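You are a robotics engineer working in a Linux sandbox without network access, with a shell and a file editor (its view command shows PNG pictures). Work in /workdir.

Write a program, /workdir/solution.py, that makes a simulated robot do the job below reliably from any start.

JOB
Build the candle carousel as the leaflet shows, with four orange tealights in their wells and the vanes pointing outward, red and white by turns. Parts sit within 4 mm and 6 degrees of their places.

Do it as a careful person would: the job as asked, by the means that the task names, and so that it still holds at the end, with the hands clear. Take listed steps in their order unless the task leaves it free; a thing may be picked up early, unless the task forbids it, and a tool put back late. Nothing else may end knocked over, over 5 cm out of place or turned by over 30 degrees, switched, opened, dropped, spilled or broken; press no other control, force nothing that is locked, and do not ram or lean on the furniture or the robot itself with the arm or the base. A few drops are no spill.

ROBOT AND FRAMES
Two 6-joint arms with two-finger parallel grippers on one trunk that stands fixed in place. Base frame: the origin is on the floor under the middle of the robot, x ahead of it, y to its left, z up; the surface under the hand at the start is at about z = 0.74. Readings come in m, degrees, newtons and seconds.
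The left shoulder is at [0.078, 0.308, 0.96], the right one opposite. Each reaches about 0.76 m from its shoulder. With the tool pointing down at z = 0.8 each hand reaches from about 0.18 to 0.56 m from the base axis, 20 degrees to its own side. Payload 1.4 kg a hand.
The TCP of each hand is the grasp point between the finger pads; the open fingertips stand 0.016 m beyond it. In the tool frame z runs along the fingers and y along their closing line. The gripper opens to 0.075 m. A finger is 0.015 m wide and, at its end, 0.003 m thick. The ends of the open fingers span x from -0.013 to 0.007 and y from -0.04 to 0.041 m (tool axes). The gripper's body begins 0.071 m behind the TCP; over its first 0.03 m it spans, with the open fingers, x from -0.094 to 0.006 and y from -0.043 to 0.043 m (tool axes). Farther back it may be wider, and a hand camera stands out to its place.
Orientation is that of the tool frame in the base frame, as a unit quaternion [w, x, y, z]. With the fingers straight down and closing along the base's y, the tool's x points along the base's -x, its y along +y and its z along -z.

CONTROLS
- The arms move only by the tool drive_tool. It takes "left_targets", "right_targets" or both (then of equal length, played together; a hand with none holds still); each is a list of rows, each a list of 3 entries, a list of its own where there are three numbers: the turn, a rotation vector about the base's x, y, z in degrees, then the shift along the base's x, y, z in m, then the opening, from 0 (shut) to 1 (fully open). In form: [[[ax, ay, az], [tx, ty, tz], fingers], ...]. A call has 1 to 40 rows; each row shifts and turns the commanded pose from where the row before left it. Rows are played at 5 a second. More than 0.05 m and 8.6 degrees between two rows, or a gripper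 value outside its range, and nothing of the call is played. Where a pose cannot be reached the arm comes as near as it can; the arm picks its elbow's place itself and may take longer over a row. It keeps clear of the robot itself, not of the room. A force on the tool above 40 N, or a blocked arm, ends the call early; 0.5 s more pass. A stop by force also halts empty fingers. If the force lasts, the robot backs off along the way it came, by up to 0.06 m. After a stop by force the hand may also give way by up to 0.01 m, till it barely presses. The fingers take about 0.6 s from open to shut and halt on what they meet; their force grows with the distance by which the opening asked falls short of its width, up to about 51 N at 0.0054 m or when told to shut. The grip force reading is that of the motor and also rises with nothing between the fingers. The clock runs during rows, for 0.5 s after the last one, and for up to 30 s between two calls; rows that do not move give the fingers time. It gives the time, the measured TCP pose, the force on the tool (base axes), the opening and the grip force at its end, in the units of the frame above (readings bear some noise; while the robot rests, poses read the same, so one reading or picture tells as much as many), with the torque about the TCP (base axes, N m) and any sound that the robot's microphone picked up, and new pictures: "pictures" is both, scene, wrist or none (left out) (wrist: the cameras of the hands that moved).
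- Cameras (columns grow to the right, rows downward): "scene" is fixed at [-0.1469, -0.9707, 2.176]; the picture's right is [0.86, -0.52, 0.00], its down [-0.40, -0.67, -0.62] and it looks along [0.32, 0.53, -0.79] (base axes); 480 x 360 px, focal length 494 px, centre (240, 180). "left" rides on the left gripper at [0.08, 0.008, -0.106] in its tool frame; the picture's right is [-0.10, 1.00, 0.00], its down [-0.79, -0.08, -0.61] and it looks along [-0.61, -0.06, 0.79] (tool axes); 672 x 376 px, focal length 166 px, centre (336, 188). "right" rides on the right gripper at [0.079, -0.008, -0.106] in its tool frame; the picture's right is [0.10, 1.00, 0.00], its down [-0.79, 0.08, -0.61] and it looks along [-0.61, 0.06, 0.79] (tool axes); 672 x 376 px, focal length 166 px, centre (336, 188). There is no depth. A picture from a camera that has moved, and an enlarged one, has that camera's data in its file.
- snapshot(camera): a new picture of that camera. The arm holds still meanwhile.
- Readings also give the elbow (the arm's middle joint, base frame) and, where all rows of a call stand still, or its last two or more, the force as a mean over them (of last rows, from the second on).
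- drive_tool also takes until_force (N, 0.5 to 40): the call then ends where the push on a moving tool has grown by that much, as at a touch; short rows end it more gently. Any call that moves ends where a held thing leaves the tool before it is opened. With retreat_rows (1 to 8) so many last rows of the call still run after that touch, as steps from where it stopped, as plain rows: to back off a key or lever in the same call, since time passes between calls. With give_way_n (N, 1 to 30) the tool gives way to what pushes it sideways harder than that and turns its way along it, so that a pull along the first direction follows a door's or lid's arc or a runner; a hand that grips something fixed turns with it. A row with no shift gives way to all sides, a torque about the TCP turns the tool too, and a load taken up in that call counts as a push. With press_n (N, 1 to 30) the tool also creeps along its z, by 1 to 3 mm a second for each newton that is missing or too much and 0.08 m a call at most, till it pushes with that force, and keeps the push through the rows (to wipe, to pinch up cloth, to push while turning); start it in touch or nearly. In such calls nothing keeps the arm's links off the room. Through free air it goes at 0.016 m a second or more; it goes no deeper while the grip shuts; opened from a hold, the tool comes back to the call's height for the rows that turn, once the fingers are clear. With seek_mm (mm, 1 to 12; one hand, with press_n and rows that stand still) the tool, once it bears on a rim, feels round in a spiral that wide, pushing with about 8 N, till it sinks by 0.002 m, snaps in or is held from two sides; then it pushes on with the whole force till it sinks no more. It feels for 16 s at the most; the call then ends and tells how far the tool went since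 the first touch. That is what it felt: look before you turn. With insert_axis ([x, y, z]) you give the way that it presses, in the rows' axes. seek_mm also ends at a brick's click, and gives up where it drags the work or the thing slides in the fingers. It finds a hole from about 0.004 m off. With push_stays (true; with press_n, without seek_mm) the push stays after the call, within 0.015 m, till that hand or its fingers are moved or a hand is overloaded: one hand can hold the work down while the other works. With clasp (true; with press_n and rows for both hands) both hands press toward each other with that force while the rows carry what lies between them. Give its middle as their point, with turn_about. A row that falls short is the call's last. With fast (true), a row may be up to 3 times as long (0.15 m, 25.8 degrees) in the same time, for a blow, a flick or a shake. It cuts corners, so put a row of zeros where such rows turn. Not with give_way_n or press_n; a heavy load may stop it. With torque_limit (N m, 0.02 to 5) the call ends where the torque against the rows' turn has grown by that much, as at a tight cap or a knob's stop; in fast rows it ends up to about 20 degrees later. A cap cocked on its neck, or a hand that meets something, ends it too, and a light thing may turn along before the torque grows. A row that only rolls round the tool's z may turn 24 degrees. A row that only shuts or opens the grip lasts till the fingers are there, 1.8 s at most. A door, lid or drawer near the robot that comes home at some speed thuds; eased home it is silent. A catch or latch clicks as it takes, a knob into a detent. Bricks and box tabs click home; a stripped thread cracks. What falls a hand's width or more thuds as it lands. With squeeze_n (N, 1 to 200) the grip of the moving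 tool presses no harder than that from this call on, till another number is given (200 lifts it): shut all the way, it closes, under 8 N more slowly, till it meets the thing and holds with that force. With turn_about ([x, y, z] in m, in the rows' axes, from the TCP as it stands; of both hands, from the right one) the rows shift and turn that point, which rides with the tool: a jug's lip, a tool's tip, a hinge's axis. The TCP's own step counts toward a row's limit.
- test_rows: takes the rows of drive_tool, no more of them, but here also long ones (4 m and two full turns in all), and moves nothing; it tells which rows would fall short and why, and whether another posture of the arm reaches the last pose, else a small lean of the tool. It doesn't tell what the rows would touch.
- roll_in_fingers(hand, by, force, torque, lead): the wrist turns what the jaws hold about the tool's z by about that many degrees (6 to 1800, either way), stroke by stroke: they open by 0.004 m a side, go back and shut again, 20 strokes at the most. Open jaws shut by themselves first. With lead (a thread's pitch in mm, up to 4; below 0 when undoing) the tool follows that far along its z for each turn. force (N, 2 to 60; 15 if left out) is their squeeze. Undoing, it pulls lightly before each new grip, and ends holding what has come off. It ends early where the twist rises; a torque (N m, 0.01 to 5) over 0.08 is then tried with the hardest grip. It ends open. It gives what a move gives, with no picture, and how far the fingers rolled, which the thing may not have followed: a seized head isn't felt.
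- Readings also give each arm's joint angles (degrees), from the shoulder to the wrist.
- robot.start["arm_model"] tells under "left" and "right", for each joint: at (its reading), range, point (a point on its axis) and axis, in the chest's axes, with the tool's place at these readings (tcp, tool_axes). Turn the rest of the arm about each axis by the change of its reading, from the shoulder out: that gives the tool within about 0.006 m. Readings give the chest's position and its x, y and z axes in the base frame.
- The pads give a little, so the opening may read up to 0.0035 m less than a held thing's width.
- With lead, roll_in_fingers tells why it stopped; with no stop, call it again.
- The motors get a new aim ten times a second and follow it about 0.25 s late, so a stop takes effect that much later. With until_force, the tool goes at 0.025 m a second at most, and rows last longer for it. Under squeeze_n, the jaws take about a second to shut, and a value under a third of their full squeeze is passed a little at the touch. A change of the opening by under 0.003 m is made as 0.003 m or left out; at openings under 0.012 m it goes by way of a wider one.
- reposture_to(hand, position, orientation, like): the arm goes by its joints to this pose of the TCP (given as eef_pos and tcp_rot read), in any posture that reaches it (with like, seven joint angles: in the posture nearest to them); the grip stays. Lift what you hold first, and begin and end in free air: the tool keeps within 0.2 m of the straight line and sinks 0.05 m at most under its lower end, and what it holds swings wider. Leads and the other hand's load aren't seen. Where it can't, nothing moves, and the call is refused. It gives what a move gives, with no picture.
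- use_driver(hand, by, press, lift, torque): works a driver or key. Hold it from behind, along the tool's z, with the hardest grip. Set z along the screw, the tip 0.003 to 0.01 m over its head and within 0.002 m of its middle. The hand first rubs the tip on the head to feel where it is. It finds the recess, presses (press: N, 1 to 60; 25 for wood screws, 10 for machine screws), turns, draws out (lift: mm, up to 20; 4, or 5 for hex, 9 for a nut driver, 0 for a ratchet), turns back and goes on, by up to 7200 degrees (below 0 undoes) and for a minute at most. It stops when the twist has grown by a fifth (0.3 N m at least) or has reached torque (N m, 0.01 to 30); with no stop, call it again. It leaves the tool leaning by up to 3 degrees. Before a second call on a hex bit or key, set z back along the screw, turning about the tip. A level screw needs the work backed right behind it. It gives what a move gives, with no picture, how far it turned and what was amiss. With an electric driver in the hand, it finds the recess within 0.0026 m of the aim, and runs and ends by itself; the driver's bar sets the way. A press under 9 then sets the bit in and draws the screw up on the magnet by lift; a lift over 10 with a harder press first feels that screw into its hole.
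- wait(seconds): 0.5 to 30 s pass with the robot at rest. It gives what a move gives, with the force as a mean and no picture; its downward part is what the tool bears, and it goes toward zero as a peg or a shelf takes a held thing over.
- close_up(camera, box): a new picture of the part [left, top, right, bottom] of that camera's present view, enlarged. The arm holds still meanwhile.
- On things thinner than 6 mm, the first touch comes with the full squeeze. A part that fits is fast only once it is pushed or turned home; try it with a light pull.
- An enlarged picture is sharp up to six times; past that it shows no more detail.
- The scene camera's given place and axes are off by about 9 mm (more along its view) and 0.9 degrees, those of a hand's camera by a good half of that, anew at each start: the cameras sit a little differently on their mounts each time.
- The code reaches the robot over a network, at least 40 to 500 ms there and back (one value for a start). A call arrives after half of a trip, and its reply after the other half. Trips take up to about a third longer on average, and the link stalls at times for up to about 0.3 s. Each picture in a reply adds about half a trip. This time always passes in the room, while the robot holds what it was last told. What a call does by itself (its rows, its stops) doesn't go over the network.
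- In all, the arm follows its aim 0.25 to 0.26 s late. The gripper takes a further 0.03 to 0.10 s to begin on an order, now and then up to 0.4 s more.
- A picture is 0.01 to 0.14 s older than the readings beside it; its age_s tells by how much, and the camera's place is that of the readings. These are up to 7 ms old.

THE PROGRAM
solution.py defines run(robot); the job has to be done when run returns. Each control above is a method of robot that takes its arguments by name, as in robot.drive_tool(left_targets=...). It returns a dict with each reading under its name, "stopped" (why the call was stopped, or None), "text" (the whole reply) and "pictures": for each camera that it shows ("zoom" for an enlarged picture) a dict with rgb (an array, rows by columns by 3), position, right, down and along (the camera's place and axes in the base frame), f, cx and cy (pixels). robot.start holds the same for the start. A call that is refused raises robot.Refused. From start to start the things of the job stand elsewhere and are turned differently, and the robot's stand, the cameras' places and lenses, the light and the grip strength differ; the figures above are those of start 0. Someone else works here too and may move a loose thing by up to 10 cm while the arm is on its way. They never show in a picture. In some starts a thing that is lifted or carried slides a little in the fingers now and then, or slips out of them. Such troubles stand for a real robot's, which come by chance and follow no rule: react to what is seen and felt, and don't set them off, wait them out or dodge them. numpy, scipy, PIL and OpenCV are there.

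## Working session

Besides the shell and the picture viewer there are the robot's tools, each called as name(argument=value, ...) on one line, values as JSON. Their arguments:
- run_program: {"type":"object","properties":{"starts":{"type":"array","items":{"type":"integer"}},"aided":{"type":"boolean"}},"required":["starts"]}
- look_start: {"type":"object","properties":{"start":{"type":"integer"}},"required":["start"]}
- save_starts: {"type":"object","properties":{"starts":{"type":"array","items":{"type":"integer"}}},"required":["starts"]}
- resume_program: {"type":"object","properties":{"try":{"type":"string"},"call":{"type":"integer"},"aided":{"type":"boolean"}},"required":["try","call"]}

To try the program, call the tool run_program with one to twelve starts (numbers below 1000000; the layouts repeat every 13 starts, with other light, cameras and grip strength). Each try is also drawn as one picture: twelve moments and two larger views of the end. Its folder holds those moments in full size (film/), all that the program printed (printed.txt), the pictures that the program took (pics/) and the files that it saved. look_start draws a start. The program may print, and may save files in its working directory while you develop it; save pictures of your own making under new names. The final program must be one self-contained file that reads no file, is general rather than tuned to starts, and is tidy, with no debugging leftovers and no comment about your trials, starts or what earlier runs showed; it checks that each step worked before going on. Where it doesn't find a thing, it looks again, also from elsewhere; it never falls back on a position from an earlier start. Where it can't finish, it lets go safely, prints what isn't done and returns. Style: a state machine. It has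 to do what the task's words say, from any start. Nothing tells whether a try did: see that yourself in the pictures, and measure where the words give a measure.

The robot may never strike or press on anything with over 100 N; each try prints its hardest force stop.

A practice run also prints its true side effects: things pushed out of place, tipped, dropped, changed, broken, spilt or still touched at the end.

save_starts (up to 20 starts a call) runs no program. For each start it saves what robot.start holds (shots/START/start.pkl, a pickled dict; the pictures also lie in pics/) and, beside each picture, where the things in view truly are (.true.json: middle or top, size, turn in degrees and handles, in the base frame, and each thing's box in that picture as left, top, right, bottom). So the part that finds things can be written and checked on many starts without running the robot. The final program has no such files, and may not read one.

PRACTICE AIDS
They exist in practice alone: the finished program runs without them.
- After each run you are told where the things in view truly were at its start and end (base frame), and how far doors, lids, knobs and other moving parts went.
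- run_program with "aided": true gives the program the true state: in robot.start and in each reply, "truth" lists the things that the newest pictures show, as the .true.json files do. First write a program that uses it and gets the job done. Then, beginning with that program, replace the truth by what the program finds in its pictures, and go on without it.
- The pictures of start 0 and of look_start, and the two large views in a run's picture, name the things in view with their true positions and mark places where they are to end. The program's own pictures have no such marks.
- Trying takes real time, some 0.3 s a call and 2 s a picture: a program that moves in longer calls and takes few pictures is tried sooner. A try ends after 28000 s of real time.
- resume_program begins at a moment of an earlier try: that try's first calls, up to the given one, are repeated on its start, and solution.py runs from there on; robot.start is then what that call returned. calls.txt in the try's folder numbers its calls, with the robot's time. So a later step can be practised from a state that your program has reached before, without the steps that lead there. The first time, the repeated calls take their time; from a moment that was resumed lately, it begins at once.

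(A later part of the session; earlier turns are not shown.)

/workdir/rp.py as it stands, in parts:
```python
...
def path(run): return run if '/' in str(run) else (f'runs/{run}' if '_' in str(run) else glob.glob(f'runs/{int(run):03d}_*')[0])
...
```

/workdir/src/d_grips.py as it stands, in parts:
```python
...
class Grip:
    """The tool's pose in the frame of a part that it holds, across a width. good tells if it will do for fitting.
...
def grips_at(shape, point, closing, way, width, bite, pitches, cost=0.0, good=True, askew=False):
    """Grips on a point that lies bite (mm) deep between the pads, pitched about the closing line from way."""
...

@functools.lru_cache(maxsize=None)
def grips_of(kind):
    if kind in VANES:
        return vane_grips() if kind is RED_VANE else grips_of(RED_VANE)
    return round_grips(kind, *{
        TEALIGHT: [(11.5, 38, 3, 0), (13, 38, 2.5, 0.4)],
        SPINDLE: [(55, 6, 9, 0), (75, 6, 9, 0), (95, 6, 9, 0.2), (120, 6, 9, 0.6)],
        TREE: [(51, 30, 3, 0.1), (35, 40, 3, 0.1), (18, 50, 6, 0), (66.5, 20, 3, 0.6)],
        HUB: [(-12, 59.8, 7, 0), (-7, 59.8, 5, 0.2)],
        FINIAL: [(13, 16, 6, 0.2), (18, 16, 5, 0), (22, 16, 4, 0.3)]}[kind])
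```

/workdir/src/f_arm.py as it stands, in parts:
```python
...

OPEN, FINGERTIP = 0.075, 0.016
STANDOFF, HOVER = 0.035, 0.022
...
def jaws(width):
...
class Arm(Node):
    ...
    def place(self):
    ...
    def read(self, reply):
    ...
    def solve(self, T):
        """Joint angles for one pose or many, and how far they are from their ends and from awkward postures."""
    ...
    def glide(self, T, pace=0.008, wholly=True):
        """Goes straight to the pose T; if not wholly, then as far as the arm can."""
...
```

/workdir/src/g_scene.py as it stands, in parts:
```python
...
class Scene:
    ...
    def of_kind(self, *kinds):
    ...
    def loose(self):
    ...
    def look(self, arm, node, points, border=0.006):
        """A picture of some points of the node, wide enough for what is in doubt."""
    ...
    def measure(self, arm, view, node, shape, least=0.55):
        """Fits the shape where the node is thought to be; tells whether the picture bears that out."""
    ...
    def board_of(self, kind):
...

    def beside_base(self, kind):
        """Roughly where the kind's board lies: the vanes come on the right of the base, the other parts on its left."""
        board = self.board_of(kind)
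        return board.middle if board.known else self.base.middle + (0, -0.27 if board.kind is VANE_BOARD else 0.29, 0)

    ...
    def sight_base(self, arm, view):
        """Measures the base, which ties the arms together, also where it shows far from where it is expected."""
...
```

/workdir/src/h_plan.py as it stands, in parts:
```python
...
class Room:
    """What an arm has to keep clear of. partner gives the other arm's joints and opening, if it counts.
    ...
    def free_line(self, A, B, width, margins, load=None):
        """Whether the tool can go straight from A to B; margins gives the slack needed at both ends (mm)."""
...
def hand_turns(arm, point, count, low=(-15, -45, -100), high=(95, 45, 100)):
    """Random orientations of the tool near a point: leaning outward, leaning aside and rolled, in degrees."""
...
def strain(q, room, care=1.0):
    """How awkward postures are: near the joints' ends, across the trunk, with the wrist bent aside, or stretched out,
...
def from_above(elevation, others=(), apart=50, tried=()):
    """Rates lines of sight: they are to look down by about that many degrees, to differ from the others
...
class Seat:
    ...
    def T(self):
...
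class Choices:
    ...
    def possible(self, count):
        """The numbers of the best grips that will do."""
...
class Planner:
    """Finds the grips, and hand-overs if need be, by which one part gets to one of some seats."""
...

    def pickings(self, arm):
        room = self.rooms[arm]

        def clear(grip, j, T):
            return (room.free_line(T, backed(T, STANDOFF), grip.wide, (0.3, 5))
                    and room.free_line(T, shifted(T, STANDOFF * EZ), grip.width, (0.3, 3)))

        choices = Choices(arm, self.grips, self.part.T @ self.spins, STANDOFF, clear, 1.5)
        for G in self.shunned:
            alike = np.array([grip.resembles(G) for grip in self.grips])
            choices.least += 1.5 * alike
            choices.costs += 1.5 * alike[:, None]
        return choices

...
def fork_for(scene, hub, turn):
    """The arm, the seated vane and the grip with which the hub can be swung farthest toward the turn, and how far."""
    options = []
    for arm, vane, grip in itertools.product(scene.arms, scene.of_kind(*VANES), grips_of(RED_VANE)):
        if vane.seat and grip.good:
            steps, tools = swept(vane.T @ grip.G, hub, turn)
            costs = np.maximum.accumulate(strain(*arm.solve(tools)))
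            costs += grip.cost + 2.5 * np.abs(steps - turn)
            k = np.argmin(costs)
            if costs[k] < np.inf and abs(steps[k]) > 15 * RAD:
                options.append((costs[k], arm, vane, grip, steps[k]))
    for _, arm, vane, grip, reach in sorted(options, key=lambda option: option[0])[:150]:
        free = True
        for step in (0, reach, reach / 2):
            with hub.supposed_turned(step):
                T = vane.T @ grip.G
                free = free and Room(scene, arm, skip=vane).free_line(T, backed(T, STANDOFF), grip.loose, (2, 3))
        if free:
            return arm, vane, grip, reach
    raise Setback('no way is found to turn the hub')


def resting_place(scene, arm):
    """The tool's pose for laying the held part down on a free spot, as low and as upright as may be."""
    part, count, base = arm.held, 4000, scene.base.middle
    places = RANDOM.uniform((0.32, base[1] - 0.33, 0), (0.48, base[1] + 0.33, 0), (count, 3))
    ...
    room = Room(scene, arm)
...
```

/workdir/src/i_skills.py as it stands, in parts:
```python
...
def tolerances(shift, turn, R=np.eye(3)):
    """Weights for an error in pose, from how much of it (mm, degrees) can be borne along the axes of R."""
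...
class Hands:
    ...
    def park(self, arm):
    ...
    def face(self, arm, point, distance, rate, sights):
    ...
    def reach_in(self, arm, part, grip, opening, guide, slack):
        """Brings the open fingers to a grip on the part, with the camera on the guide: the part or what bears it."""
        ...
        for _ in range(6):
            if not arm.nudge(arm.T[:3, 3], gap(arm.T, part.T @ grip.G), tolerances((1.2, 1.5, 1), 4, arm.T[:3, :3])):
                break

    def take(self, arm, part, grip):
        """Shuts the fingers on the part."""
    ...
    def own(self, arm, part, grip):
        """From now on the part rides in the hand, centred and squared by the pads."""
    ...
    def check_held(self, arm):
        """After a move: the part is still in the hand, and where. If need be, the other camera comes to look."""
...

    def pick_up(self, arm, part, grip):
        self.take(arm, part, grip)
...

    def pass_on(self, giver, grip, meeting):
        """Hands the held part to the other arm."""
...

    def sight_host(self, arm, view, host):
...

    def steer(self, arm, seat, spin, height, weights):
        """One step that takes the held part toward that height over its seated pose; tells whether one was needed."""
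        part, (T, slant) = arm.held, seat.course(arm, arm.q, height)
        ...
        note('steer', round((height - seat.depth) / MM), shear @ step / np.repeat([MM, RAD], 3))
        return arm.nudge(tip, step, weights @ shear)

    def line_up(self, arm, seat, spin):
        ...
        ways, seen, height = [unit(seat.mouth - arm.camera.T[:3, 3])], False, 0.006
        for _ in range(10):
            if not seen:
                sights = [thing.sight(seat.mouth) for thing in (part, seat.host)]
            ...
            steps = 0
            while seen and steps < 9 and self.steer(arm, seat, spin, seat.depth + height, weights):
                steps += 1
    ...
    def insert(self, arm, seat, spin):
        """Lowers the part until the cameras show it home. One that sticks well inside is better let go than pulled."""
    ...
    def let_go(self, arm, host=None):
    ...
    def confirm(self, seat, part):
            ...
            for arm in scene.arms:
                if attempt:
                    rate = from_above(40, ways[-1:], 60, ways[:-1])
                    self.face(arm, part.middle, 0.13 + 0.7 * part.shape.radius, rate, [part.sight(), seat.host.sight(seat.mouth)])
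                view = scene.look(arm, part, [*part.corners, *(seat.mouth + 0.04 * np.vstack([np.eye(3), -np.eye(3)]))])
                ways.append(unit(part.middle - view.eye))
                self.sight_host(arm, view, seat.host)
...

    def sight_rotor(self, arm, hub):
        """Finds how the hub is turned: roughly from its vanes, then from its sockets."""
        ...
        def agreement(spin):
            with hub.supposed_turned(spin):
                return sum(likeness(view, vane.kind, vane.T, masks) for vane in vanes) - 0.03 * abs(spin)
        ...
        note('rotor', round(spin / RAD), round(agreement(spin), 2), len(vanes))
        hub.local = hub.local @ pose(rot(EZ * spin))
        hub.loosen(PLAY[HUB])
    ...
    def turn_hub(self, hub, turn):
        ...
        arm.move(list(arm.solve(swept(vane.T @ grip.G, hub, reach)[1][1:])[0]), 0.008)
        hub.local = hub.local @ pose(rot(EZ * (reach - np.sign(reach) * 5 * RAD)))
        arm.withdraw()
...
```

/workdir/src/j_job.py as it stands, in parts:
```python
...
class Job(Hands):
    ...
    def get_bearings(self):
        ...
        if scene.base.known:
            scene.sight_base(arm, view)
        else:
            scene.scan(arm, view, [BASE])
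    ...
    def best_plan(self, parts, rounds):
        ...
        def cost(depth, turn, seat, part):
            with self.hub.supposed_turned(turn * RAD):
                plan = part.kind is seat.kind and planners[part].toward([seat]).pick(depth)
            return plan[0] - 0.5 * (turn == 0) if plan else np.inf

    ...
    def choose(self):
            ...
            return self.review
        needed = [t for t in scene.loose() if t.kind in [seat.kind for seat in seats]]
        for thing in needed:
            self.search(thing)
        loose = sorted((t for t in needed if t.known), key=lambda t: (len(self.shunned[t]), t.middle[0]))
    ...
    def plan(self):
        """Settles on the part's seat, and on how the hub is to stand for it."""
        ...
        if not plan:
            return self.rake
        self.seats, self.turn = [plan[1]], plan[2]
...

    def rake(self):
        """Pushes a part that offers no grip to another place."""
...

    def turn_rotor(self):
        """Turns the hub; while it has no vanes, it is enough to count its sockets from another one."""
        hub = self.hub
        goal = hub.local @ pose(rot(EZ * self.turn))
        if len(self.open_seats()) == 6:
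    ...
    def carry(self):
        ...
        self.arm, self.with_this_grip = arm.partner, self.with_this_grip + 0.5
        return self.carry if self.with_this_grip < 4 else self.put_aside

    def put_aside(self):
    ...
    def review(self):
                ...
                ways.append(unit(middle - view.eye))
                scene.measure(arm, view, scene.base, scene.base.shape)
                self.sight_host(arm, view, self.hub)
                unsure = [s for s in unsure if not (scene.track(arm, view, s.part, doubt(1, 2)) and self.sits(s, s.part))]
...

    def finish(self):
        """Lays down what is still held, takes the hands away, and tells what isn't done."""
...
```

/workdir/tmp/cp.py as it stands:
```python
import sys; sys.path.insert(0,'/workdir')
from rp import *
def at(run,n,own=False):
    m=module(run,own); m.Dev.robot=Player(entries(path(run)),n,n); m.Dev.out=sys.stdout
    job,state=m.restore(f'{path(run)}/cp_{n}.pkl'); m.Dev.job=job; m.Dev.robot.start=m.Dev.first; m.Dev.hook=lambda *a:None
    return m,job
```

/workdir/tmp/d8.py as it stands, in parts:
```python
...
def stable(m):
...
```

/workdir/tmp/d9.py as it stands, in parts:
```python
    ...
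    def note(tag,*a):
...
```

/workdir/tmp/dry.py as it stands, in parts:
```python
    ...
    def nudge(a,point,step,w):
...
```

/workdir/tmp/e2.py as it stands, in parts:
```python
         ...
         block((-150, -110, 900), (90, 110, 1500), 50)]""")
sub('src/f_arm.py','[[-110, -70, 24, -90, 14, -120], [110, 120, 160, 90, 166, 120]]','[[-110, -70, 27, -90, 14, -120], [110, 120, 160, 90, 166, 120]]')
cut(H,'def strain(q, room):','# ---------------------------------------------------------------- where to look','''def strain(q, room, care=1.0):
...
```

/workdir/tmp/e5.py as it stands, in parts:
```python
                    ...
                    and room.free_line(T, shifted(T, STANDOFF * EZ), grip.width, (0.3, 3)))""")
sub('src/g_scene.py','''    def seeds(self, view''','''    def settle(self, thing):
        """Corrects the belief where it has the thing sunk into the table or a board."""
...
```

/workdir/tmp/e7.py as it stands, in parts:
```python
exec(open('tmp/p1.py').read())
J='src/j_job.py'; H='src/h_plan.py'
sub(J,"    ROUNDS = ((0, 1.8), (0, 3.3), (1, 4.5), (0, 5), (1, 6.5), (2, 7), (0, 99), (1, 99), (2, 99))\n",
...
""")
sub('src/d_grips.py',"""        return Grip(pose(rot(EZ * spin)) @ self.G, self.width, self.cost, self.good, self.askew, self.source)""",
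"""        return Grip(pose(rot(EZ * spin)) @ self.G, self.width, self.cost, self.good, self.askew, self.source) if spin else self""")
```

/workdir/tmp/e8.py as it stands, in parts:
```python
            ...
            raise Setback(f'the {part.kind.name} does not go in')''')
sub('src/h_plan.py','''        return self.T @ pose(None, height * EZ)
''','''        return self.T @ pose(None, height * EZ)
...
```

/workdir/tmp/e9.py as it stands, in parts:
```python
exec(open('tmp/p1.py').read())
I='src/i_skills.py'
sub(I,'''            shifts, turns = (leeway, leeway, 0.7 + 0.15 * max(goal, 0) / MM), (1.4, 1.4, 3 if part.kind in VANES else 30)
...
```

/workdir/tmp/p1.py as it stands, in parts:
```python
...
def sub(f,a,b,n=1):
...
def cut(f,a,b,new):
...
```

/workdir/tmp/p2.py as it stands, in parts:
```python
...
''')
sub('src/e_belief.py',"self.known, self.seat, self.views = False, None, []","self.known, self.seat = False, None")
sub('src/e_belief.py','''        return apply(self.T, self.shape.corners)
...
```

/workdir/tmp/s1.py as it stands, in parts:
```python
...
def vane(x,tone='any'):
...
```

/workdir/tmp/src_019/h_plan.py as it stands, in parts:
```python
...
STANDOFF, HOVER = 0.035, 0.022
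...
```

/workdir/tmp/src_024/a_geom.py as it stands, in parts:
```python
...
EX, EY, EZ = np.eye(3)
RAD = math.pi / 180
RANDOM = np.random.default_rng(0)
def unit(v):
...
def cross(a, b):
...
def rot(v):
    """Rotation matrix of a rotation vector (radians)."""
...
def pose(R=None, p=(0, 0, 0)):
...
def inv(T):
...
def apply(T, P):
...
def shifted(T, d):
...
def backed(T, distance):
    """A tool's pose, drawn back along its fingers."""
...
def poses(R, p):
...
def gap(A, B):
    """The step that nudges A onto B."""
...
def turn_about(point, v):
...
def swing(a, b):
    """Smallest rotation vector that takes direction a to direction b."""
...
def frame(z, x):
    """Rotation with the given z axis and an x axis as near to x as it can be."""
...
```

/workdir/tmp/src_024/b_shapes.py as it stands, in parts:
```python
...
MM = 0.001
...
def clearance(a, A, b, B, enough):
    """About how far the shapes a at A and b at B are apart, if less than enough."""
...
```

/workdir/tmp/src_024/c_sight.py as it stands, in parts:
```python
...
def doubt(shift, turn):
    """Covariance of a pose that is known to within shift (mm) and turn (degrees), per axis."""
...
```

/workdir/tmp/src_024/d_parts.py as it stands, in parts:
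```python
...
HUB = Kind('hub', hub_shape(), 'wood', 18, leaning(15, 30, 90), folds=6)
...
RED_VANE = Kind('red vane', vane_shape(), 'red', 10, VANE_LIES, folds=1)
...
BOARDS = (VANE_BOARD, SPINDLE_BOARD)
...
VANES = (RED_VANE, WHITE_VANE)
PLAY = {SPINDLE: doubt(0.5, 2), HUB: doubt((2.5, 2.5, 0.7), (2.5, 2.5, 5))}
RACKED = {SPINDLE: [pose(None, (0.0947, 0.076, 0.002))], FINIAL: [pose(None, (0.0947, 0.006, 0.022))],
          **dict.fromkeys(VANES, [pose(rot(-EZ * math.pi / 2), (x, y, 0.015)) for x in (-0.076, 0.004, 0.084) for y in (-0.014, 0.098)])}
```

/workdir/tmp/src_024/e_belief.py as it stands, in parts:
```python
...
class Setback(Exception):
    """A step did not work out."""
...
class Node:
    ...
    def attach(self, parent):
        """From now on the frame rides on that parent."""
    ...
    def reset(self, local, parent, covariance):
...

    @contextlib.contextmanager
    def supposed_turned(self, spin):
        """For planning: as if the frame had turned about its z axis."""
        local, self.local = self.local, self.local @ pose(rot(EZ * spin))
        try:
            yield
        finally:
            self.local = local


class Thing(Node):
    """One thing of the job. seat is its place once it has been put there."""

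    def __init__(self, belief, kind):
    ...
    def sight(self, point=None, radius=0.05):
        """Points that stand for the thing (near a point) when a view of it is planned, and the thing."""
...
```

```bash
cd /workdir && cat > tmp/e10.py <<'EOF'
exec(open('tmp/p1.py').read())
I='src/i_skills.py'; H='src/h_plan.py'; G='src/g_scene.py'; J='src/j_job.py'
sub(G,'''    def beside_base(self''','''    def rack_of(self, thing):
        """The board in one of whose holes the thing stands, if there is one."""
        board = self.board_of(thing.kind)
        steps = [gap(board.T @ place, thing.T) for place in RACKED.get(thing.kind, []) if board.known]
        upright = thing.T[2, 2] > math.cos(15 * RAD)
        return board if upright and any(np.linalg.norm(step[:3]) < 0.015 for step in steps) else None

    def beside_base(self''')
sub(H,'''    def pickings(self, arm):
        room = self.rooms[arm]
''','''    def pickings(self, arm):
        """The ways to take the part up. One that stands in a rack has to be taken square, or it jams in its hole."""
        room = self.rooms[arm]
''')
sub(H,'''        for G in self.shunned:
''','''        if self.scene.rack_of(self.part):
            choices.least[[grip.askew for grip in self.grips]] = np.inf
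        for G in self.shunned:
''')
cut(I,'    def pick_up(self','    def pass_on','''    def lies_still(self, arm, board):
        """Whether the board shows where it was, to the arm's camera or else to the other one."""
        for eye in (arm, arm.partner):
            if eye is not arm:
                self.face(eye, board.middle, 0.28, from_above(45), [board.sight()])
            if self.scene.measure(eye, eye.look(board.corners), board, board.shape):
                return True
        return False

    def pick_up(self, arm, part, grip):
        """Takes the part and lifts it; if its rack comes along, both are set down again."""
        board = self.scene.rack_of(part)
        self.take(arm, part, grip)
        self.own(arm, part, grip)
        low = arm.T
        arm.glide(shifted(low, STANDOFF * EZ), 0.006, wholly=False)
        if board and not self.lies_still(arm, board):
            arm.glide(low, 0.005)
            self.let_go(arm)
            board.known = False
            raise Setback(f'the {part.kind.name} sticks in its rack')
        self.check_held(arm)

''')
sub(I,"tolerances((1.2, 1.5, 1), 4, arm.T[:3, :3])","tolerances((1.2, 1.5, 1), 2.5, arm.T[:3, :3])")
sub(I,'''    def steer(self, arm, seat, spin, height, weights):
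        """One step that takes the held part toward that height over its seated pose; tells whether one was needed."""''',
'''    def steer(self, arm, seat, spin, height, weights, enough=0.0):
        """One step that takes the held part toward that height over its seated pose, unless it is near enough
        or no step would help; tells whether one was taken."""''')
sub(I,"        return arm.nudge(tip, step, weights @ shear)","        return np.linalg.norm(weights @ shear @ step) > enough and arm.nudge(tip, step, weights @ shear)")
sub(I,'''        for _ in range(10):
            if not seen:''','''        for enough in np.linspace(0.9, 2.1, 10):
            if not seen:''')
sub(I,"seat.depth + height, weights):","seat.depth + height, weights, 0.5 if steps else enough):")
sub(I,'''                if attempt:
                    rate = from_above(40, ways[-1:], 60, ways[:-1])
                    self.face(arm, part.middle, 0.13 + 0.7 * part.shape.radius, rate, [part.sight(), seat.host.sight(seat.mouth)])
''','''                if attempt:
                    rate, sights = from_above(40, ways[-1:], 60, ways[:-1]), [part.sight(), seat.host.sight(seat.mouth)]
                    with contextlib.suppress(Setback):
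                        self.face(arm, part.middle, 0.13 + 0.7 * part.shape.radius, rate, sights)
''')
sub(I,'''    def sight_rotor(self''','''    def sight_carousel(self, arm):
        """Looks afresh where the base stands, and at the shaky parts on it."""
        scene, base = self.scene, self.scene.base
        self.face(arm, base.middle, 0.28, from_above(42), [base.sight()])
        scene.sight_base(arm, scene.look(arm, base, base.corners, 0.06))
        for thing in scene.of_kind(*PLAY):
            if thing.seat:
                thing.reset(pose(frame(EZ, thing.local[:3, 0]), thing.seat.local[:3, 3]), thing.parent, PLAY[thing.kind])
                if thing.kind is HUB:
                    self.sight_rotor(arm, thing)

    def sight_rotor(self''')
sub('src/d_grips.py','''@functools.lru_cache(maxsize=None)
def grips_of''','''@functools.lru_cache(maxsize=None)
def forks():
    """Ways to straddle a seated vane, over its root or its blade."""
    places = (((22, 0, 7), 8), ((36, 0, 2), 23))
    return [g for point, width in places for g in grips_at(RED_VANE.shape, point, EY, -EZ, width, 5, range(-75, 76, 15))]


@functools.lru_cache(maxsize=None)
def grips_of''')
sub(H,'''scene.of_kind(*VANES), grips_of(RED_VANE)):
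        if vane.seat and grip.good:''','''scene.of_kind(*VANES), forks()):
        if vane.seat:''')
sub(H,"grip.loose, (2, 3))\n        if free","grip.loose, (1.5, 3))\n        if free")
sub(J,"scene.measure(arm, view, scene.base, scene.base.shape)\n                self.sight_host(arm, view, self.hub)","scene.sight_base(arm, view)\n                self.sight_host(arm, view, self.hub)")
EOF
./py tmp/e10.py && ./py build.py dev && cat > tmp/d11.py <<'EOF'
import sys,time; sys.path.insert(0,'/workdir/tmp')
from cp import *
m,job=at('026_start11',610); sc=job.scene; hub=job.hub; R=np.random.default_rng(1)
print(len(m.forks()))
vs=[v for v in sc.of_kind(*m.VANES) if v.seat]
for t in sc.things:
    if t.kind in m.BOARDS or (not t.seat and t.kind not in m.FLAT): t.known=False
vs[1].seat=None; vs[1].known=False
lf=sc.of_kind(m.LEAFLET)[0]; lf.attach(sc.base)
out=[]
for k in range(60):
    sc.base.local[:2,3]=R.uniform((0.36,-0.1),(0.56,0.1)); hub.local=hub.local@m.pose(m.rot(m.EZ*R.uniform(0,6.3))); turn=R.choice([-120,-60,60,120])
    try: a,v,g,r=m.fork_for(sc,hub,turn*m.RAD); out.append(f'{turn}:{r/m.RAD:.0f}/{g.width*1e3:.0f}')
    except m.Setback: out.append(f'**{turn} {sc.base.T[:2,3].round(2)} {np.arctan2(vs[0].T[1,0],vs[0].T[0,0])/m.RAD:.0f}**')
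print(*out)
EOF
time ./py tmp/d11.py
```

```text
dev 2664 lines
6
**120 [0.46 0.09] 115** 120:53/23 120:34/23 120:106/23 -60:-60/23 -60:-60/23 60:60/23 120:43/23 -60:-60/23 -120:-96/23 120:82/23 -60:-60/23 **60 [ 0.48 -0.05] 170** **60 [0.46 0.05] -136** **120 [0.52 0.04] 148** **-120 [ 0.52 -0.06] 177** **-60 [0.53 0.07] 134** -60:-60/23 **-60 [0.5  0.07] 109** -120:-115/23 120:58/23 -60:-28/23 **-120 [0.54 0.07] -98** 60:60/23 **-60 [ 0.53 -0.09] -84** **-120 [ 0.44 -0.04] 166** **60 [ 0.4  -0.02] 168** -60:-60/23 -120:-24/23 **-60 [0.53 0.03] -155** 120:120/23 120:77/23 **120 [0.41 0.05] -166** -120:-106/23 60:60/23 **60 [ 0.43 -0.01] 150** -120:-120/23 **-60 [0.42 0.02] -117** **60 [0.51 0.06] 158** 60:42/23 -60:-60/23 **-120 [0.46 0.06] 161** **-120 [0.51 0.01] -145** **120 [ 0.44 -0.04] 161** 120:19/23 -60:-60/23 **60 [0.55 0.03] -100** **60 [ 0.42 -0.02] -120** 120:101/23 -60:-23/23 **60 [ 0.46 -0.1 ] 109** 120:120/23 120:120/23 **-60 [ 0.56 -0.05] -138** -60:-60/23 **-60 [ 0.51 -0.09] -110** -60:-42/23 **-120 [ 0.47 -0.02] -138** **-120 [0.48 0.07] 127** **60 [0.42 0.06] -143**
real	0m1.696s
user	0m1.461s
sys	0m0.111s
```

```bash
cd /workdir && cat > tmp/e11.py <<'EOF'
exec(open('tmp/p1.py').read())
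sub('src/d_grips.py',"    places = (((22, 0, 7), 8), ((36, 0, 2), 23))\n","    places = (((16, 0, 8), 8), ((34, 0, 3), 25), ((34, 0, 3), 33))\n")
sub('src/d_grips.py',"EY, -EZ, width, 5, range(-75, 76, 15))]","EY, -EZ, width, 4, range(-60, 76, 15))]")
sub('src/h_plan.py',"costs += grip.cost + 2.5 * np.abs(steps - turn)","costs += grip.cost + 15 * grip.width + 2.5 * np.abs(steps - turn)")
EOF
./py tmp/e11.py && ./py build.py dev && time ./py tmp/d11.py
```

```text
dev 2664 lines
38
120:106/8 120:53/8 120:34/8 120:106/8 -60:-60/8 -60:-55/8 60:60/8 120:43/8 -60:-60/8 -120:-96/8 120:86/8 -60:-60/8 60:60/8 60:37/8 120:48/8 -120:-77/33 -60:-23/8 -60:-60/8 -60:-18/33 -120:-110/8 120:53/8 -60:-28/8 -120:-86/33 60:60/8 **-60 [ 0.53 -0.09] -84** -120:-82/8 60:60/8 -60:-60/8 -120:-101/8 -60:-60/33 120:115/8 120:77/8 120:82/8 -120:-101/8 60:60/8 60:51/8 -120:-120/25 -60:-60/8 60:46/8 60:42/8 -60:-60/8 -120:-77/8 -120:-34/8 120:115/8 120:120/8 -60:-60/8 **60 [0.55 0.03] -100** 60:42/8 120:101/8 -60:-23/8 60:60/8 120:120/8 120:120/8 -60:-60/33 -60:-60/8 -60:-60/8 -60:-42/8 -120:-58/8 -120:-34/8 60:55/8
real	0m3.385s
user	0m3.224s
sys	0m0.083s
```

```bash
cd /workdir && sed -n 1,125p src/a_geom.py; grep -n "def \|^class " src/b_shapes.py src/c_sight.py; cat tmp/d8.py
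```

```text
"""Builds the candle carousel with two arms, guided by the hand cameras."""
import contextlib
import functools
import heapq
import itertools
import math

import cv2
import numpy as np
from scipy import ndimage
from scipy.linalg import block_diag
from scipy.spatial import ConvexHull
from scipy.spatial.transform import Rotation

# ---------------------------------------------------------------- geometry

EX, EY, EZ = np.eye(3)
RAD = math.pi / 180
RANDOM = np.random.default_rng(0)


def unit(v):
    v = np.asarray(v, float)
    return v / (np.linalg.norm(v, axis=-1, keepdims=True) + 1e-12)


def cross(a, b):
    return np.array([a[1] * b[2] - a[2] * b[1], a[2] * b[0] - a[0] * b[2], a[0] * b[1] - a[1] * b[0]])


def skew(v):
    return np.array([[0, -v[2], v[1]], [v[2], 0, -v[0]], [-v[1], v[0], 0]], float)


def rot(v):
    """Rotation matrix of a rotation vector (radians)."""
    return cv2.Rodrigues(np.asarray(v, float).reshape(3, 1))[0]


def rotvec(R):
    w = np.array([R[2, 1] - R[1, 2], R[0, 2] - R[2, 0], R[1, 0] - R[0, 1]]) / 2
    s, c = math.sqrt(w @ w), (R[0, 0] + R[1, 1] + R[2, 2] - 1) / 2
    if c < -0.9:
        return Rotation.from_matrix(R).as_rotvec()
    return w if s < 1e-9 else w * (math.atan2(s, c) / s)


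def pose(R=None, p=(0, 0, 0)):
    T = np.eye(4)
    if R is not None:
        T[:3, :3] = R
    T[:3, 3] = p
    return T


def inv(T):
    return pose(T[:3, :3].T, -T[:3, :3].T @ T[:3, 3])


def apply(T, P):
    return np.asarray(P) @ T[:3, :3].T + T[:3, 3]


def shifted(T, d):
    T = np.array(T)
    T[..., :3, 3] += d
    return T


def backed(T, distance):
    """A tool's pose, drawn back along its fingers."""
    return shifted(T, -distance * T[..., :3, 2])


def poses(R, p):
    T = np.tile(np.eye(4), (len(R), 1, 1))
    T[:, :3, :3], T[:, :3, 3] = R, p
    return T


def nudged(T, x):
    """T shifted by x[:3] and turned about its own origin by x[3:], both in the outer frame."""
    return pose(rot(x[3:6]) @ T[:3, :3], T[:3, 3] + x[:3])


def gap(A, B):
    """The step that nudges A onto B."""
    return np.r_[B[:3, 3] - A[:3, 3], rotvec(B[:3, :3] @ A[:3, :3].T)]


def carry(arm):
    """How a nudge of a frame moves a point at the end of that arm."""
    M = np.eye(6)
    M[:3, 3:] = -skew(arm)
    return M


def turn_about(point, v):
    R = rot(v)
    return pose(R, point - R @ point)


def angle(a, b):
    return math.atan2(np.linalg.norm(cross(a, b)), np.dot(a, b))


def swing(a, b):
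    """Smallest rotation vector that takes direction a to direction b."""
    return unit(cross(a, b)) * angle(a, b)


def frame(z, x):
    """Rotation with the given z axis and an x axis as near to x as it can be."""
    z = unit(z)
    y = cross(z, x)
    y = unit(y if np.linalg.norm(y) > 1e-6 else cross(z, [0.3, 0.8, 0.5]))
    return np.column_stack([cross(y, z), y, z])


def heading(a):
    return np.array([math.cos(a), math.sin(a), 0.0])


def wrap(a, period=2 * math.pi):
    return (a + period / 2) % period - period / 2
src/b_shapes.py:13:class Shape:
src/b_shapes.py:17:    def __init__(self, step=1.5, vague=0.12):
src/b_shapes.py:21:    def line(self, a, b, n1, n2, out, tone):
src/b_shapes.py:27:    def spread(self, length):
src/b_shapes.py:31:    def circle(self, centre, r, n1=(0, 1), n2=(0, 1), out=1, tone='any'):
src/b_shapes.py:39:    def socket(self, centre, way, half=4.28):
src/b_shapes.py:45:    def solid(self, corners, ridges=()):
src/b_shapes.py:55:    def prism(self, lower, upper, tone='any', keep=None):
src/b_shapes.py:62:        def face(a, b, c):
src/b_shapes.py:74:    def box(self, low, high, tone='any', keep=None):
src/b_shapes.py:78:    def turned(self, profile, tone='any', rims=True):
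src/b_shapes.py:92:    def done(self):
src/b_shapes.py:102:    def hides(self, P, eye, skin=-5e-5):
src/b_shapes.py:116:    def distance(self, P, enough, radii=0.0):
src/b_shapes.py:125:    def edges(self, eye):
src/b_shapes.py:145:def clearance(a, A, b, B, enough):
src/b_shapes.py:153:def block(low, high, step=10):
src/c_sight.py:5:def ramp(x, a, b):
src/c_sight.py:9:def doubt(shift, turn):
src/c_sight.py:14:class Lens:
src/c_sight.py:17:    def __init__(self, C, f, size, centre=None):
src/c_sight.py:22:    def eye(self):
src/c_sight.py:25:    def project(self, P):
src/c_sight.py:30:    def rays(self, uv):
src/c_sight.py:34:    def on_level(self, uv, z):
src/c_sight.py:39:    def inside(self, uv, margin=0):
src/c_sight.py:42:    def silhouette(self, pieces, T):
src/c_sight.py:50:    def edge_points(self, shape, T, blockers=()):
src/c_sight.py:69:    def towards(self, point, pixel, half, plumb=False):
src/c_sight.py:77:class View(Lens):
src/c_sight.py:83:    def __init__(self, picture, C, cast=(0, 0)):
src/c_sight.py:88:    def chroma(self):
src/c_sight.py:92:    def table_cast(self, P):
src/c_sight.py:101:    def chance(self, colour):
src/c_sight.py:117:    def sample(self, image, uv, outside=None):
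src/c_sight.py:122:    def field(self, colour, P, masks):
src/c_sight.py:132:    def find_edges(self, uv, n, tone, reach):
src/c_sight.py:151:class Fit:
src/c_sight.py:154:    def __init__(self, view, shape, T, covariance, blockers=()):
src/c_sight.py:193:    def weigh(self, info, pull, stiffness, grow, shape):
src/c_sight.py:208:class Match:
src/c_sight.py:211:    def __init__(self, view, kind, point, masks, play=0.0):
src/c_sight.py:219:    def best(self, T):
src/c_sight.py:227:    def guesses(self, floor, count):
src/c_sight.py:240:def likeness(view, kind, T, masks):
import sys,time; sys.path.insert(0,'/workdir/tmp')
from cp import *
from scipy.spatial import ConvexHull
np.set_printoptions(precision=2,suppress=True,linewidth=200)
def stable(m):
    P=m.RED_VANE.shape.corners; com=np.array([0.0336,0,0.0049]); H=ConvexHull(P); out=[]
    for s,e in zip(H.simplices,H.equations):
        n=e[:3]; p=com-(n@com+e[3])*n; w=np.linalg.lstsq(np.vstack([P[s].T,np.ones(3)]),np.r_[p,1],rcond=None)[0]
        if w.min()>-0.02 and not any(n@o[0]>0.995 for o in out): out.append((n,-(n@com+e[3])))
    return [o for o in out if o[1]<0.014]
if __name__=='__main__':
  run=sys.argv[1]
  n=int([l.split()[0] for l in open(path(run)+'/notes.txt') if 'state CHOOSE' in l][0])
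  m,job=at(run,n); sc=job.scene; m.note=lambda *a:None; S=stable(m); print([(s[0],round(s[1]*1e3,1)) for s in S])
  for t in sc.loose(): t.known=False
  t=sc.of_kind(m.RED_VANE)[0]; t.known=True; rng=np.random.default_rng(0); board=sc.of_kind(m.VANE_BOARD)[0]; res=[]
  while len(res)<120:
    k=rng.integers(len(S)); nrm,h=S[k]; R=m.rot(m.EZ*rng.uniform(0,6.3))@m.rot(m.swing(nrm,-m.EZ))
    p=np.array([rng.uniform(0.32,0.63),board.middle[1]+rng.uniform(-0.13,0.17),0])
    for z in (m.TABLE,board.T[2,3]):
        p[2]=z+h+0.0003; t.local=m.pose(R,p-R@[0.0336,0,0.0049])
        if min(m.clearance(t.shape,t.T,o.shape,o.T,0.01) for o in sc.of_kind(*m.FLAT) if o.known)>0 and (z==m.TABLE or (np.abs(m.apply(m.inv(board.T),p))[:2]<(0.12,0.1)).all()):
            pl=m.Planner(sc,t); c=min([np.inf]+[ch.best(i)[0] for ch in pl.starts.values() for i in ch.possible(1)])
            res.append(c)
            if c>4: print(k,p*1e3,'x',R[:,0],round(c,1))
            break
  print(np.percentile(res,[25,50,75]),np.isinf(res).mean())
```

```bash
cd /workdir && for s in 1 5 6 9; do awk '/state REVIEW/{p=1} p' runs/026_start$s/notes.txt | grep -E "measure .* base|unsure|state" | cut -c1-70 | tr '\n' ';'; echo; done; cat > tmp/e12.py <<'EOF'
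exec(open('tmp/p1.py').read())
I='src/i_skills.py'; H='src/h_plan.py'; G='src/g_scene.py'; J='src/j_job.py'; E='src/e_belief.py'
cut(E,'    @contextlib.contextmanager','\n\nclass Thing','''    @contextlib.contextmanager
    def supposed(self, local):
        """For planning: as if the frame stood otherwise."""
        local, self.local = self.local, local
        try:
            yield
        finally:
            self.local = local

    def spun(self, spin):
        return self.local @ pose(rot(EZ * spin))
''')
sub(H,"with hub.supposed_turned(step):","with hub.supposed(hub.spun(step)):")
sub(I,"with hub.supposed_turned(spin):","with hub.supposed(hub.spun(spin)):")
sub(J,"with self.hub.supposed_turned(turn * RAD):","with self.hub.supposed(self.hub.spun(turn * RAD)):")
sub(I,"hub.local = hub.local @ pose(rot(EZ * spin))","hub.local = hub.spun(spin)")
sub(I,"hub.local = hub.local @ pose(rot(EZ * (reach - np.sign(reach) * 5 * RAD)))","hub.local = hub.spun(reach - np.sign(reach) * 5 * RAD)")
sub(J,"goal = hub.local @ pose(rot(EZ * self.turn))","goal = hub.spun(self.turn)")
sub(H,'''def resting_place(scene, arm):''','''def pushed(part, A, way):
    """Where a part should come to lie if shut fingers go that way from the pose A."""
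    T, spread, count = part.T, 0.55 * part.shape.radius, 14
    for B in (shifted(A, way * (k + 1) / count) for k in range(count)):
        if clearance(jaws(SHUT), B, part.shape, T, 0.002) < 0.0005:
            middle = apply(T, part.shape.middle)
            lever = cross(EZ, apply(B, FINGERTIP * EZ) - middle) / spread
            slide = np.linalg.solve(np.eye(3) + np.outer(lever, lever), way / count)
            T = shifted(turn_about(middle, EZ * (lever @ slide) / spread) @ T, slide)
    return T


def pushes(scene, arm, part):
    """Ways to push the part with shut fingers, the easiest first: the tool's pose, its way, and the part's new pose."""
    count, corners = 3000, part.corners
    points = 0.25 * part.middle + 0.75 * RANDOM.choice(corners, count)
    ways = 0.06 * unit(RANDOM.normal(size=(count, 3)) * (1, 1, 0))
    A = poses(hand_turns(arm, part.middle, count, (-10, -25, -110), (50, 25, 110)), points - 0.45 * ways)
    A = backed(A, FINGERTIP)
    A[:, 2, 3] = corners[:, 2].min() + RANDOM.choice((0.004, 0.013), count) - (A[:, 2, :3] @ jaws(SHUT).corners.T).min(1)
    along = np.einsum('nij,ni->nj', A[:, :3, :3], unit(ways))
    cost = np.maximum(strain(*arm.solve(A)), strain(*arm.solve(shifted(A, ways))))
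    cost += 3 * np.minimum(along[:, 2], 0) ** 2 + np.minimum(along[:, 0], 0) ** 2 + RANDOM.uniform(0, 0.5, count)
    before, during = Room(scene, arm), Room(scene, arm, skip=part)
    others = [t for t in scene.things if t.known and t is not part]
    for i in itertools.takewhile(lambda i: cost[i] < np.inf, np.argsort(cost)[:600]):
        B = shifted(A[i], ways[i])
        if before.free_line(A[i], backed(A[i], STANDOFF), SHUT, (3, 5)) and during.free_line(A[i], B, SHUT, (2.5, 2.5)):
            T = pushed(part, A[i], ways[i])
            if (np.linalg.norm(apply(T, corners_of := part.shape.corners) - corners, axis=1).max() > 0.02
                    and all(clearance(part.shape, shifted(T, 0.003 * EZ), t.shape, t.T, 0.001) > 0 for t in others)):
                yield arm, A[i], ways[i], T


def push_for(scene, part):
    """The push that should leave the most ways to take the part up, nearer to the middle of the table."""
    options = []
    for arm, A, way, T in itertools.chain(*(itertools.islice(pushes(scene, arm, part), 25) for arm in scene.arms)):
        ahead = apply(T, part.shape.middle)[0]
        if ahead > min(0.36, part.middle[0]):
            with part.supposed(T):
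                ways = sum(len(picks.possible(12)) for picks in Planner(scene, part).starts.values())
            options.append((ways - 30 * abs(ahead - 0.42), arm, A, way, T))
            if ways >= 12:
                break
    if not options:
        raise Setback(f'no way is found to take or push the {part.kind.name}')
    return max(options, key=lambda option: option[0])[1:]


def resting_place(scene, arm):''')
sub(H,"apply(T, corners_of := part.shape.corners)","apply(T, part.shape.corners)")
sub('src/f_arm.py',"OPEN, FINGERTIP = 0.075, 0.016","OPEN, SHUT, FINGERTIP = 0.075, 0.003, 0.016")
sub(I,'''    def pass_on(self''','''    def push(self, part):
        """Pushes a part with shut fingers to where it should be easier to take."""
        arm, A, way, T = push_for(self.scene, part)
        note('push', arm.side, A[:3, 3], A[:3, 2], way, gap(part.T, T) / np.repeat([MM, RAD], 3))
        self.park(arm.partner)
        self.reach_in(arm, part, Grip(inv(part.T) @ A, SHUT), SHUT, part, doubt(2, 3))
        part.reset(T, None, doubt((8, 8, 2), (8, 8, 20)))
        arm.glide(shifted(arm.T, way), 0.005, wholly=False)
        arm.glide(shifted(backed(arm.T, STANDOFF), -0.1 * way), wholly=False)

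    def pass_on(self''')
cut(J,'    def rake(self','    def turn_rotor','''    def dislodge(self):
        """Pushes a part that offers no grip to another place."""
        self.shunned[self.part].append(np.eye(4))
        self.push(self.part)
        raise Setback(f'the {self.part.kind.name} had to be pushed')

''')
sub(J,"return self.rake","return self.dislodge")
sub(J,"            return plan[0] - 0.5 * (turn == 0) if plan else np.inf","            return plan[0] - 0.5 * (turn == 0) + RANDOM.uniform(0, 0.7 * self.in_a_row) if plan else np.inf")
cut(J,'''            return self.carry if self.with_this_grip < 4 else self.put_aside
        if self.uncalibrated''','''    def finish''','''            if self.in_a_row % 3 == 2:
                self.sight_carousel(holder.partner)
            return self.carry if self.with_this_grip < 4 else self.put_aside
        if self.uncalibrated or not scene.surveyed:
            return self.get_bearings if self.uncalibrated else self.survey
        eye = scene.arms[self.in_a_row % 2]
        if self.in_a_row % 3 == 2:
            self.park(eye.partner)
            self.sight_carousel(eye)
        elif self.in_a_row % 3 == 1 and any(vane.seat for vane in scene.of_kind(*VANES)):
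            self.sight_rotor(eye, self.hub)
        return self.check if part and part.parent and not part.seat else self.choose

''')
sub(J,'''        needed = [t for t in scene.loose() if t.kind in [seat.kind for seat in seats]]
        for thing in needed:
''','''        needed = [t for t in scene.loose() if t.kind in [seat.kind for seat in seats]]
        for thing in scene.of_kind(*BOARDS) * bool(self.in_a_row) + needed:
''')
EOF
./py tmp/e12.py && ./py build.py dev && cat > tmp/d12.py <<'EOF'
import sys,time; sys.path.insert(0,'/workdir/tmp')
from d8 import *
run=sys.argv[1]
n=int([l.split()[0] for l in open(path(run)+'/notes.txt') if 'state CHOOSE' in l][0])
m,job=at(run,n); sc=job.scene; m.note=lambda *a:None; S=stable(m)
for t in sc.loose(): t.known=False
t=sc.of_kind(m.RED_VANE)[0]; t.known=True; rng=np.random.default_rng(0); board=sc.of_kind(m.VANE_BOARD)[0]; res=[]
def ways(): return sum(len(p.possible(12)) for p in m.Planner(sc,t).starts.values())
while len(res)<150:
    k=rng.integers(len(S)); nrm,h=S[k]; R=m.rot(m.EZ*rng.uniform(0,6.3))@m.rot(m.swing(nrm,-m.EZ))
    p=np.array([rng.uniform(0.32,0.67),board.middle[1]+rng.uniform(-0.13,0.17),0])
    for z in (m.TABLE,board.T[2,3]):
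        p[2]=z+h+0.0003; t.local=m.pose(R,p-R@[0.0336,0,0.0049])
        if min(m.clearance(t.shape,t.T,o.shape,o.T,0.01) for o in sc.of_kind(*m.FLAT) if o.known)>0 and (z==m.TABLE or (np.abs(m.apply(m.inv(board.T),p))[:2]<(0.12,0.1)).all()):
            res.append(1); s=''; t0=time.time()
            for _ in range(3):
                if ways(): break
                try: arm,A,way,T=m.push_for(sc,t)
                except m.Setback: s+=' NONE'; break
                g=m.gap(t.T,T); t.local=T; s+=f' [{arm.side[0]} lean {np.degrees(np.arccos(-A[2,2])):.0f} way {way[:2]*1e3} turn {g[5]*57.3:.0f} -> {ways()}]'
            if s: print(k,(p*1e3).round(),R[:2,0],s,round(time.time()-t0))
            break
EOF
timeout 550 ./py tmp/d12.py 024_start4
```

```text
1000 state REVIEW finial clock None real 1606 cpu 101;1003 measure left base ok sup 0.98 shown 5.40 sur 0.9 r 0.32 [-0.21  1;1003 unsure [];1003 state FINISH finial clock None real 1613 cpu 102;
1130 state REVIEW finial clock None real 1793 cpu 102;1133 measure left base ok sup 0.99 shown 5.03 sur 2.4 r 0.35 [-2.75  0;1133 unsure [];1133 state FINISH finial clock None real 1800 cpu 104;
1037 state REVIEW finial clock None real 1538 cpu 101;1040 measure left base ok sup 1.00 shown 5.39 sur 0.7 r 0.35 [-0.56  0;1040 unsure [];1040 state FINISH finial clock None real 1544 cpu 103;
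924 state REVIEW finial clock None real 1514 cpu 96;927 measure left base ok sup 0.98 shown 4.13 sur 3.0 r 0.37 [-2.28  2.;930 measure right base ok sup 1.00 shown 1.02 sur 1.9 r 0.31 [ 0.66 -1;930 unsure [];930 state FINISH finial clock None real 1528 cpu 98;
dev 2732 lines
3 [ 573. -113.  760.] [0.78 0.59]  [l lean 50 way [48.86 34.83] turn -16 -> 7] 6
1 [631.  10. 751.] [-0.97  0.14]  [l lean 34 way [40.25 44.49] turn -38 -> 12] 1
2 [ 646. -258.  748.] [-0.94  0.35]  [r lean 31 way [-58.07 -15.08] turn 39 -> 0] [r lean 19 way [ 16.21 -57.77] turn 50 -> 1] 2
2 [ 656. -160.  748.] [-0.69 -0.72]  [r lean 40 way [-37.13  47.13] turn 38 -> 1] 3
2 [ 650. -232.  748.] [-0.28 -0.96]  [r lean 46 way [ 18.49 -57.08] turn -27 -> 0] [r lean 20 way [ -1.96 -59.97] turn 49 -> 1] 2
2 [662. -38. 748.] [-1.    0.06]  [l lean 34 way [-39.9  -44.81] turn 34 -> 1] 5
2 [ 570. -220.  757.] [-0.47 -0.88]  [r lean 26 way [-53.96  26.24] turn -25 -> 3] 3
2 [664. -99. 748.] [0.85 0.53]  [r lean 44 way [ -2.87 -59.93] turn 40 -> 2] 3
2 [662. -94. 748.] [ 0.15 -0.99]  [r lean 46 way [-40.82  43.97] turn 23 -> 0] [r lean 40 way [-35.42  48.43] turn 5 -> 0] [r lean 32 way [-12.52  58.68] turn -10 -> 0] 15
2 [531.  18. 748.] [-0.88 -0.48]  [r lean 33 way [-35.46 -48.4 ] turn -32 -> 3] 8
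2 [ 640. -251.  748.] [-0.55 -0.83]  [r lean 20 way [ 13.64 -58.43] turn 41 -> 1] 1
3 [663.  22. 752.] [-0.77  0.61]  [l lean 40 way [-33.31 -49.91] turn 43 -> 2] 4
2 [ 640. -128.  748.] [ 0.03 -1.  ]  [r lean 45 way [-29.6   52.19] turn 20 -> 0] [l lean 50 way [-22.96  55.43] turn 4 -> 0] [r lean 37 way [-41.92  42.92] turn 22 -> 0] 14
3 [ 564. -172.  760.] [0.92 0.33]  [r lean 35 way [59.95 -2.42] turn 22 -> 1] 2
3 [458.  27. 752.] [-0.94 -0.27]  [l lean 12 way [-59.31  -9.09] turn -14 -> 6] 7
4 [ 648. -242.  752.] [0.09 0.98]  [r lean 37 way [ 28.42 -52.84] turn -15 -> 0] [r lean 21 way [12.29 58.73] turn 11 -> 0] [r lean 30 way [ 42.94 -41.9 ] turn -30 -> 0] 3
2 [ 633. -256.  748.] [ 0.73 -0.69]  [r lean 38 way [-48.54 -35.27] turn 44 -> 1] 1
0 [656. -89. 748.] [ 0.97 -0.2 ]  [r lean 41 way [-34.27  49.25] turn -30 -> 0] [r lean 45 way [-22.    55.82] turn -16 -> 0] [r lean 51 way [-36.78  47.41] turn 11 -> 0] 12
2 [ 645. -129.  748.] [-0.45  0.89]  [l lean 42 way [22.94 55.44] turn -34 -> 2] 3
3 [640. -45. 752.] [-0.44  0.87]  [l lean 36 way [-29.83 -52.06] turn 46 -> 1] 3
0 [ 660. -249.  748.] [-0.97  0.19]  NONE 1
0 [ 632. -118.  748.] [ 0.9  -0.43]  [r lean 40 way [-0.8  59.99] turn -48 -> 1] 3
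4 [ 664. -142.  752.] [-0.96  0.19]  [r lean 41 way [-23.88 -55.05] turn 41 -> 1] 2
0 [ 645. -199.  748.] [0.87 0.47]  [r lean 24 way [ 11.75 -58.84] turn 46 -> 2] 2
0 [ 649. -165.  748.] [-0.93  0.35]  [r lean 42 way [-27.95 -53.09] turn -44 -> 1] 2
0 [ 633. -203.  748.] [ 0.76 -0.64]  [r lean 29 way [-3.11 59.92] turn -33 -> 1] 2
4 [601. -18. 752.] [-0.15  0.97]  [r lean 41 way [-51.79  30.29] turn 59 -> 2] 7
2 [ 619. -238.  748.] [ 0.48 -0.88]  [r lean 39 way [-41.31 -43.51] turn 42 -> 4] 2
4 [ 625. -166.  752.] [-0.12  0.97]  [r lean 32 way [-43.25  41.59] turn -13 -> 0] [r lean 42 way [35.06 48.69] turn -36 -> 1] 5
2 [662. -35. 748.] [-0.92 -0.4 ]  [r lean 46 way [ -8.48 -59.4 ] turn -15 -> 1] 6
3 [ 644. -172.  752.] [0.45 0.87]  [r lean 51 way [ 36.47 -47.65] turn -50 -> 1] 2
3 [ 661. -246.  752.] [0.25 0.95]  [r lean 42 way [ 41.73 -43.12] turn -36 -> 0] NONE 1
0 [617.  21. 748.] [ 0.99 -0.03]  [l lean 38 way [-50.62 -32.21] turn 26 -> 1] 6
4 [ 669. -247.  752.] [ 0.34 -0.92]  NONE 1
2 [636.  -2. 748.] [-0.25 -0.97]  [l lean 50 way [-27.39 -53.39] turn -4 -> 0] [l lean 37 way [14.66 58.18] turn -33 -> 1] 15
0 [622.  14. 748.] [ 0.82 -0.56]  [r lean 45 way [-25.66  54.24] turn -17 -> 1] 5
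```

```bash
cd /workdir && (./py tmp/dry.py 026_start11 026_start12 > tmp/o1.txt 2>&1 & ./py tmp/dry.py 024_start4 026_start3 > tmp/o2.txt 2>&1; wait; cat tmp/o1.txt tmp/o2.txt | cut -c1-700)
```

```text
The carousel is built.
026_start11 teali:d0,c-0.28,t0 x2 [l75] teali:d0,c-0.47,t0 x2 [l73] teali:d0,c-0.48,t0 x2 [l92] teali:d0,c-0.48,t0 [l107] spind:d0,c-0.24,t0 [l97] tree:d0,c-0.16,t0 [l86] hub:d0,c-0.36,t0 [l88] white:d0,c1.63,t0 x2 [r67] red v:d0,c1.75,t-60 x2 fork-60 [r66] white:d0,c1.65,t0 x2 [r62] red v:d0,c3.21,t120 x2 fork96 fork29 [r64] !!the white vane had to be pushed red v:d2,c6.96,t-60 fork-60 h4.28 h2.06 [r90] white:d2,c6.36,t30 fork30 h4.4 h2.62 [r86] finia:d0,c-0.37,t0 [l84] | moves 210 cpu 26
The carousel is built.
026_start12 teali:d0,c0.69,t0 x2 [r111] teali:d0,c0.68,t0 x2 [l74] teali:d0,c0.43,t0 x2 [l79] teali:d0,c0.35,t0 [l90] spind:d0,c-0.34,t0 [l76] tree:d0,c0.08,t0 [l83] hub:d0,c-0.42,t0 [r95] red v:d0,c0.86,t0 x2 [r71] red v:d0,c1.19,t0 x2 [r76] white:d0,c1.49,t0 x2 [r70] red v:d2,c4.74,t0 h4.16 h2.61 [r75] white:d2,c4.91,t0 h3.89 h1.88 [r79] !!the white vane had to be pushed white:d0,c1.1,t-90 fork-90 [r73] finia:d0,c-0.12,t0 [l80] | moves 182 cpu 31
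The carousel is built.
024_start4 teali:d0,c0.56,t0 x2 [l68] teali:d0,c-0.48,t0 x2 [l87] teali:d0,c-0.48,t0 x2 [l100] teali:d0,c-0.46,t0 [l128] spind:d0,c-0.48,t0 [l106] tree:d1,c2.93,t0 h1.98 [r76] hub:d0,c-0.37,t0 [l110] red v:d0,c1.53,t0 x2 [l104] white:d2,c6.1,t0 h4.53 h2.38 [l76] white:d2,c5.03,t30 fork30 h4.86 h2.38 [r74] white:d2,c5.95,t120 fork96 fork29 h5.17 h2.68 [r70] !!the red vane had to be pushed x2 red v:d1,c4.21,t120 fork120 h2.14 [l98] !!the red vane had to be pushed red v:d2,c14.34,t-150 fork-150 h11.99 h6.87 h4.82 [l75] finia:d0,c-0.48,t0 [l91] | moves 276 cpu 57
The carousel is built.
026_start3 teali:d0,c1.02,t0 x2 [l77] teali:d0,c-0.46,t0 x2 [l74] teali:d0,c-0.48,t0 x2 [l78] teali:d0,c-0.48,t0 [l94] spind:d0,c-0.37,t0 [l99] tree:d0,c-0.16,t0 [l85] hub:d0,c-0.15,t0 [l72] white:d0,c1.75,t0 x2 [l64] red v:d0,c0.85,t0 x2 [r73] red v:d2,c3.87,t0 h4.27 h2.54 [l84] white:d2,c5.26,t0 h5.41 h2.79 [l81] red v:d2,c4.88,t120 fork58 fork53 fork19 h5.17 h2.66 [r71] white:d2,c8.89,t-150 fork-102 fork-53 h4.91 h2.25 [r69] finia:d0,c-0.37,t0 [l85] | moves 229 cpu 34
```

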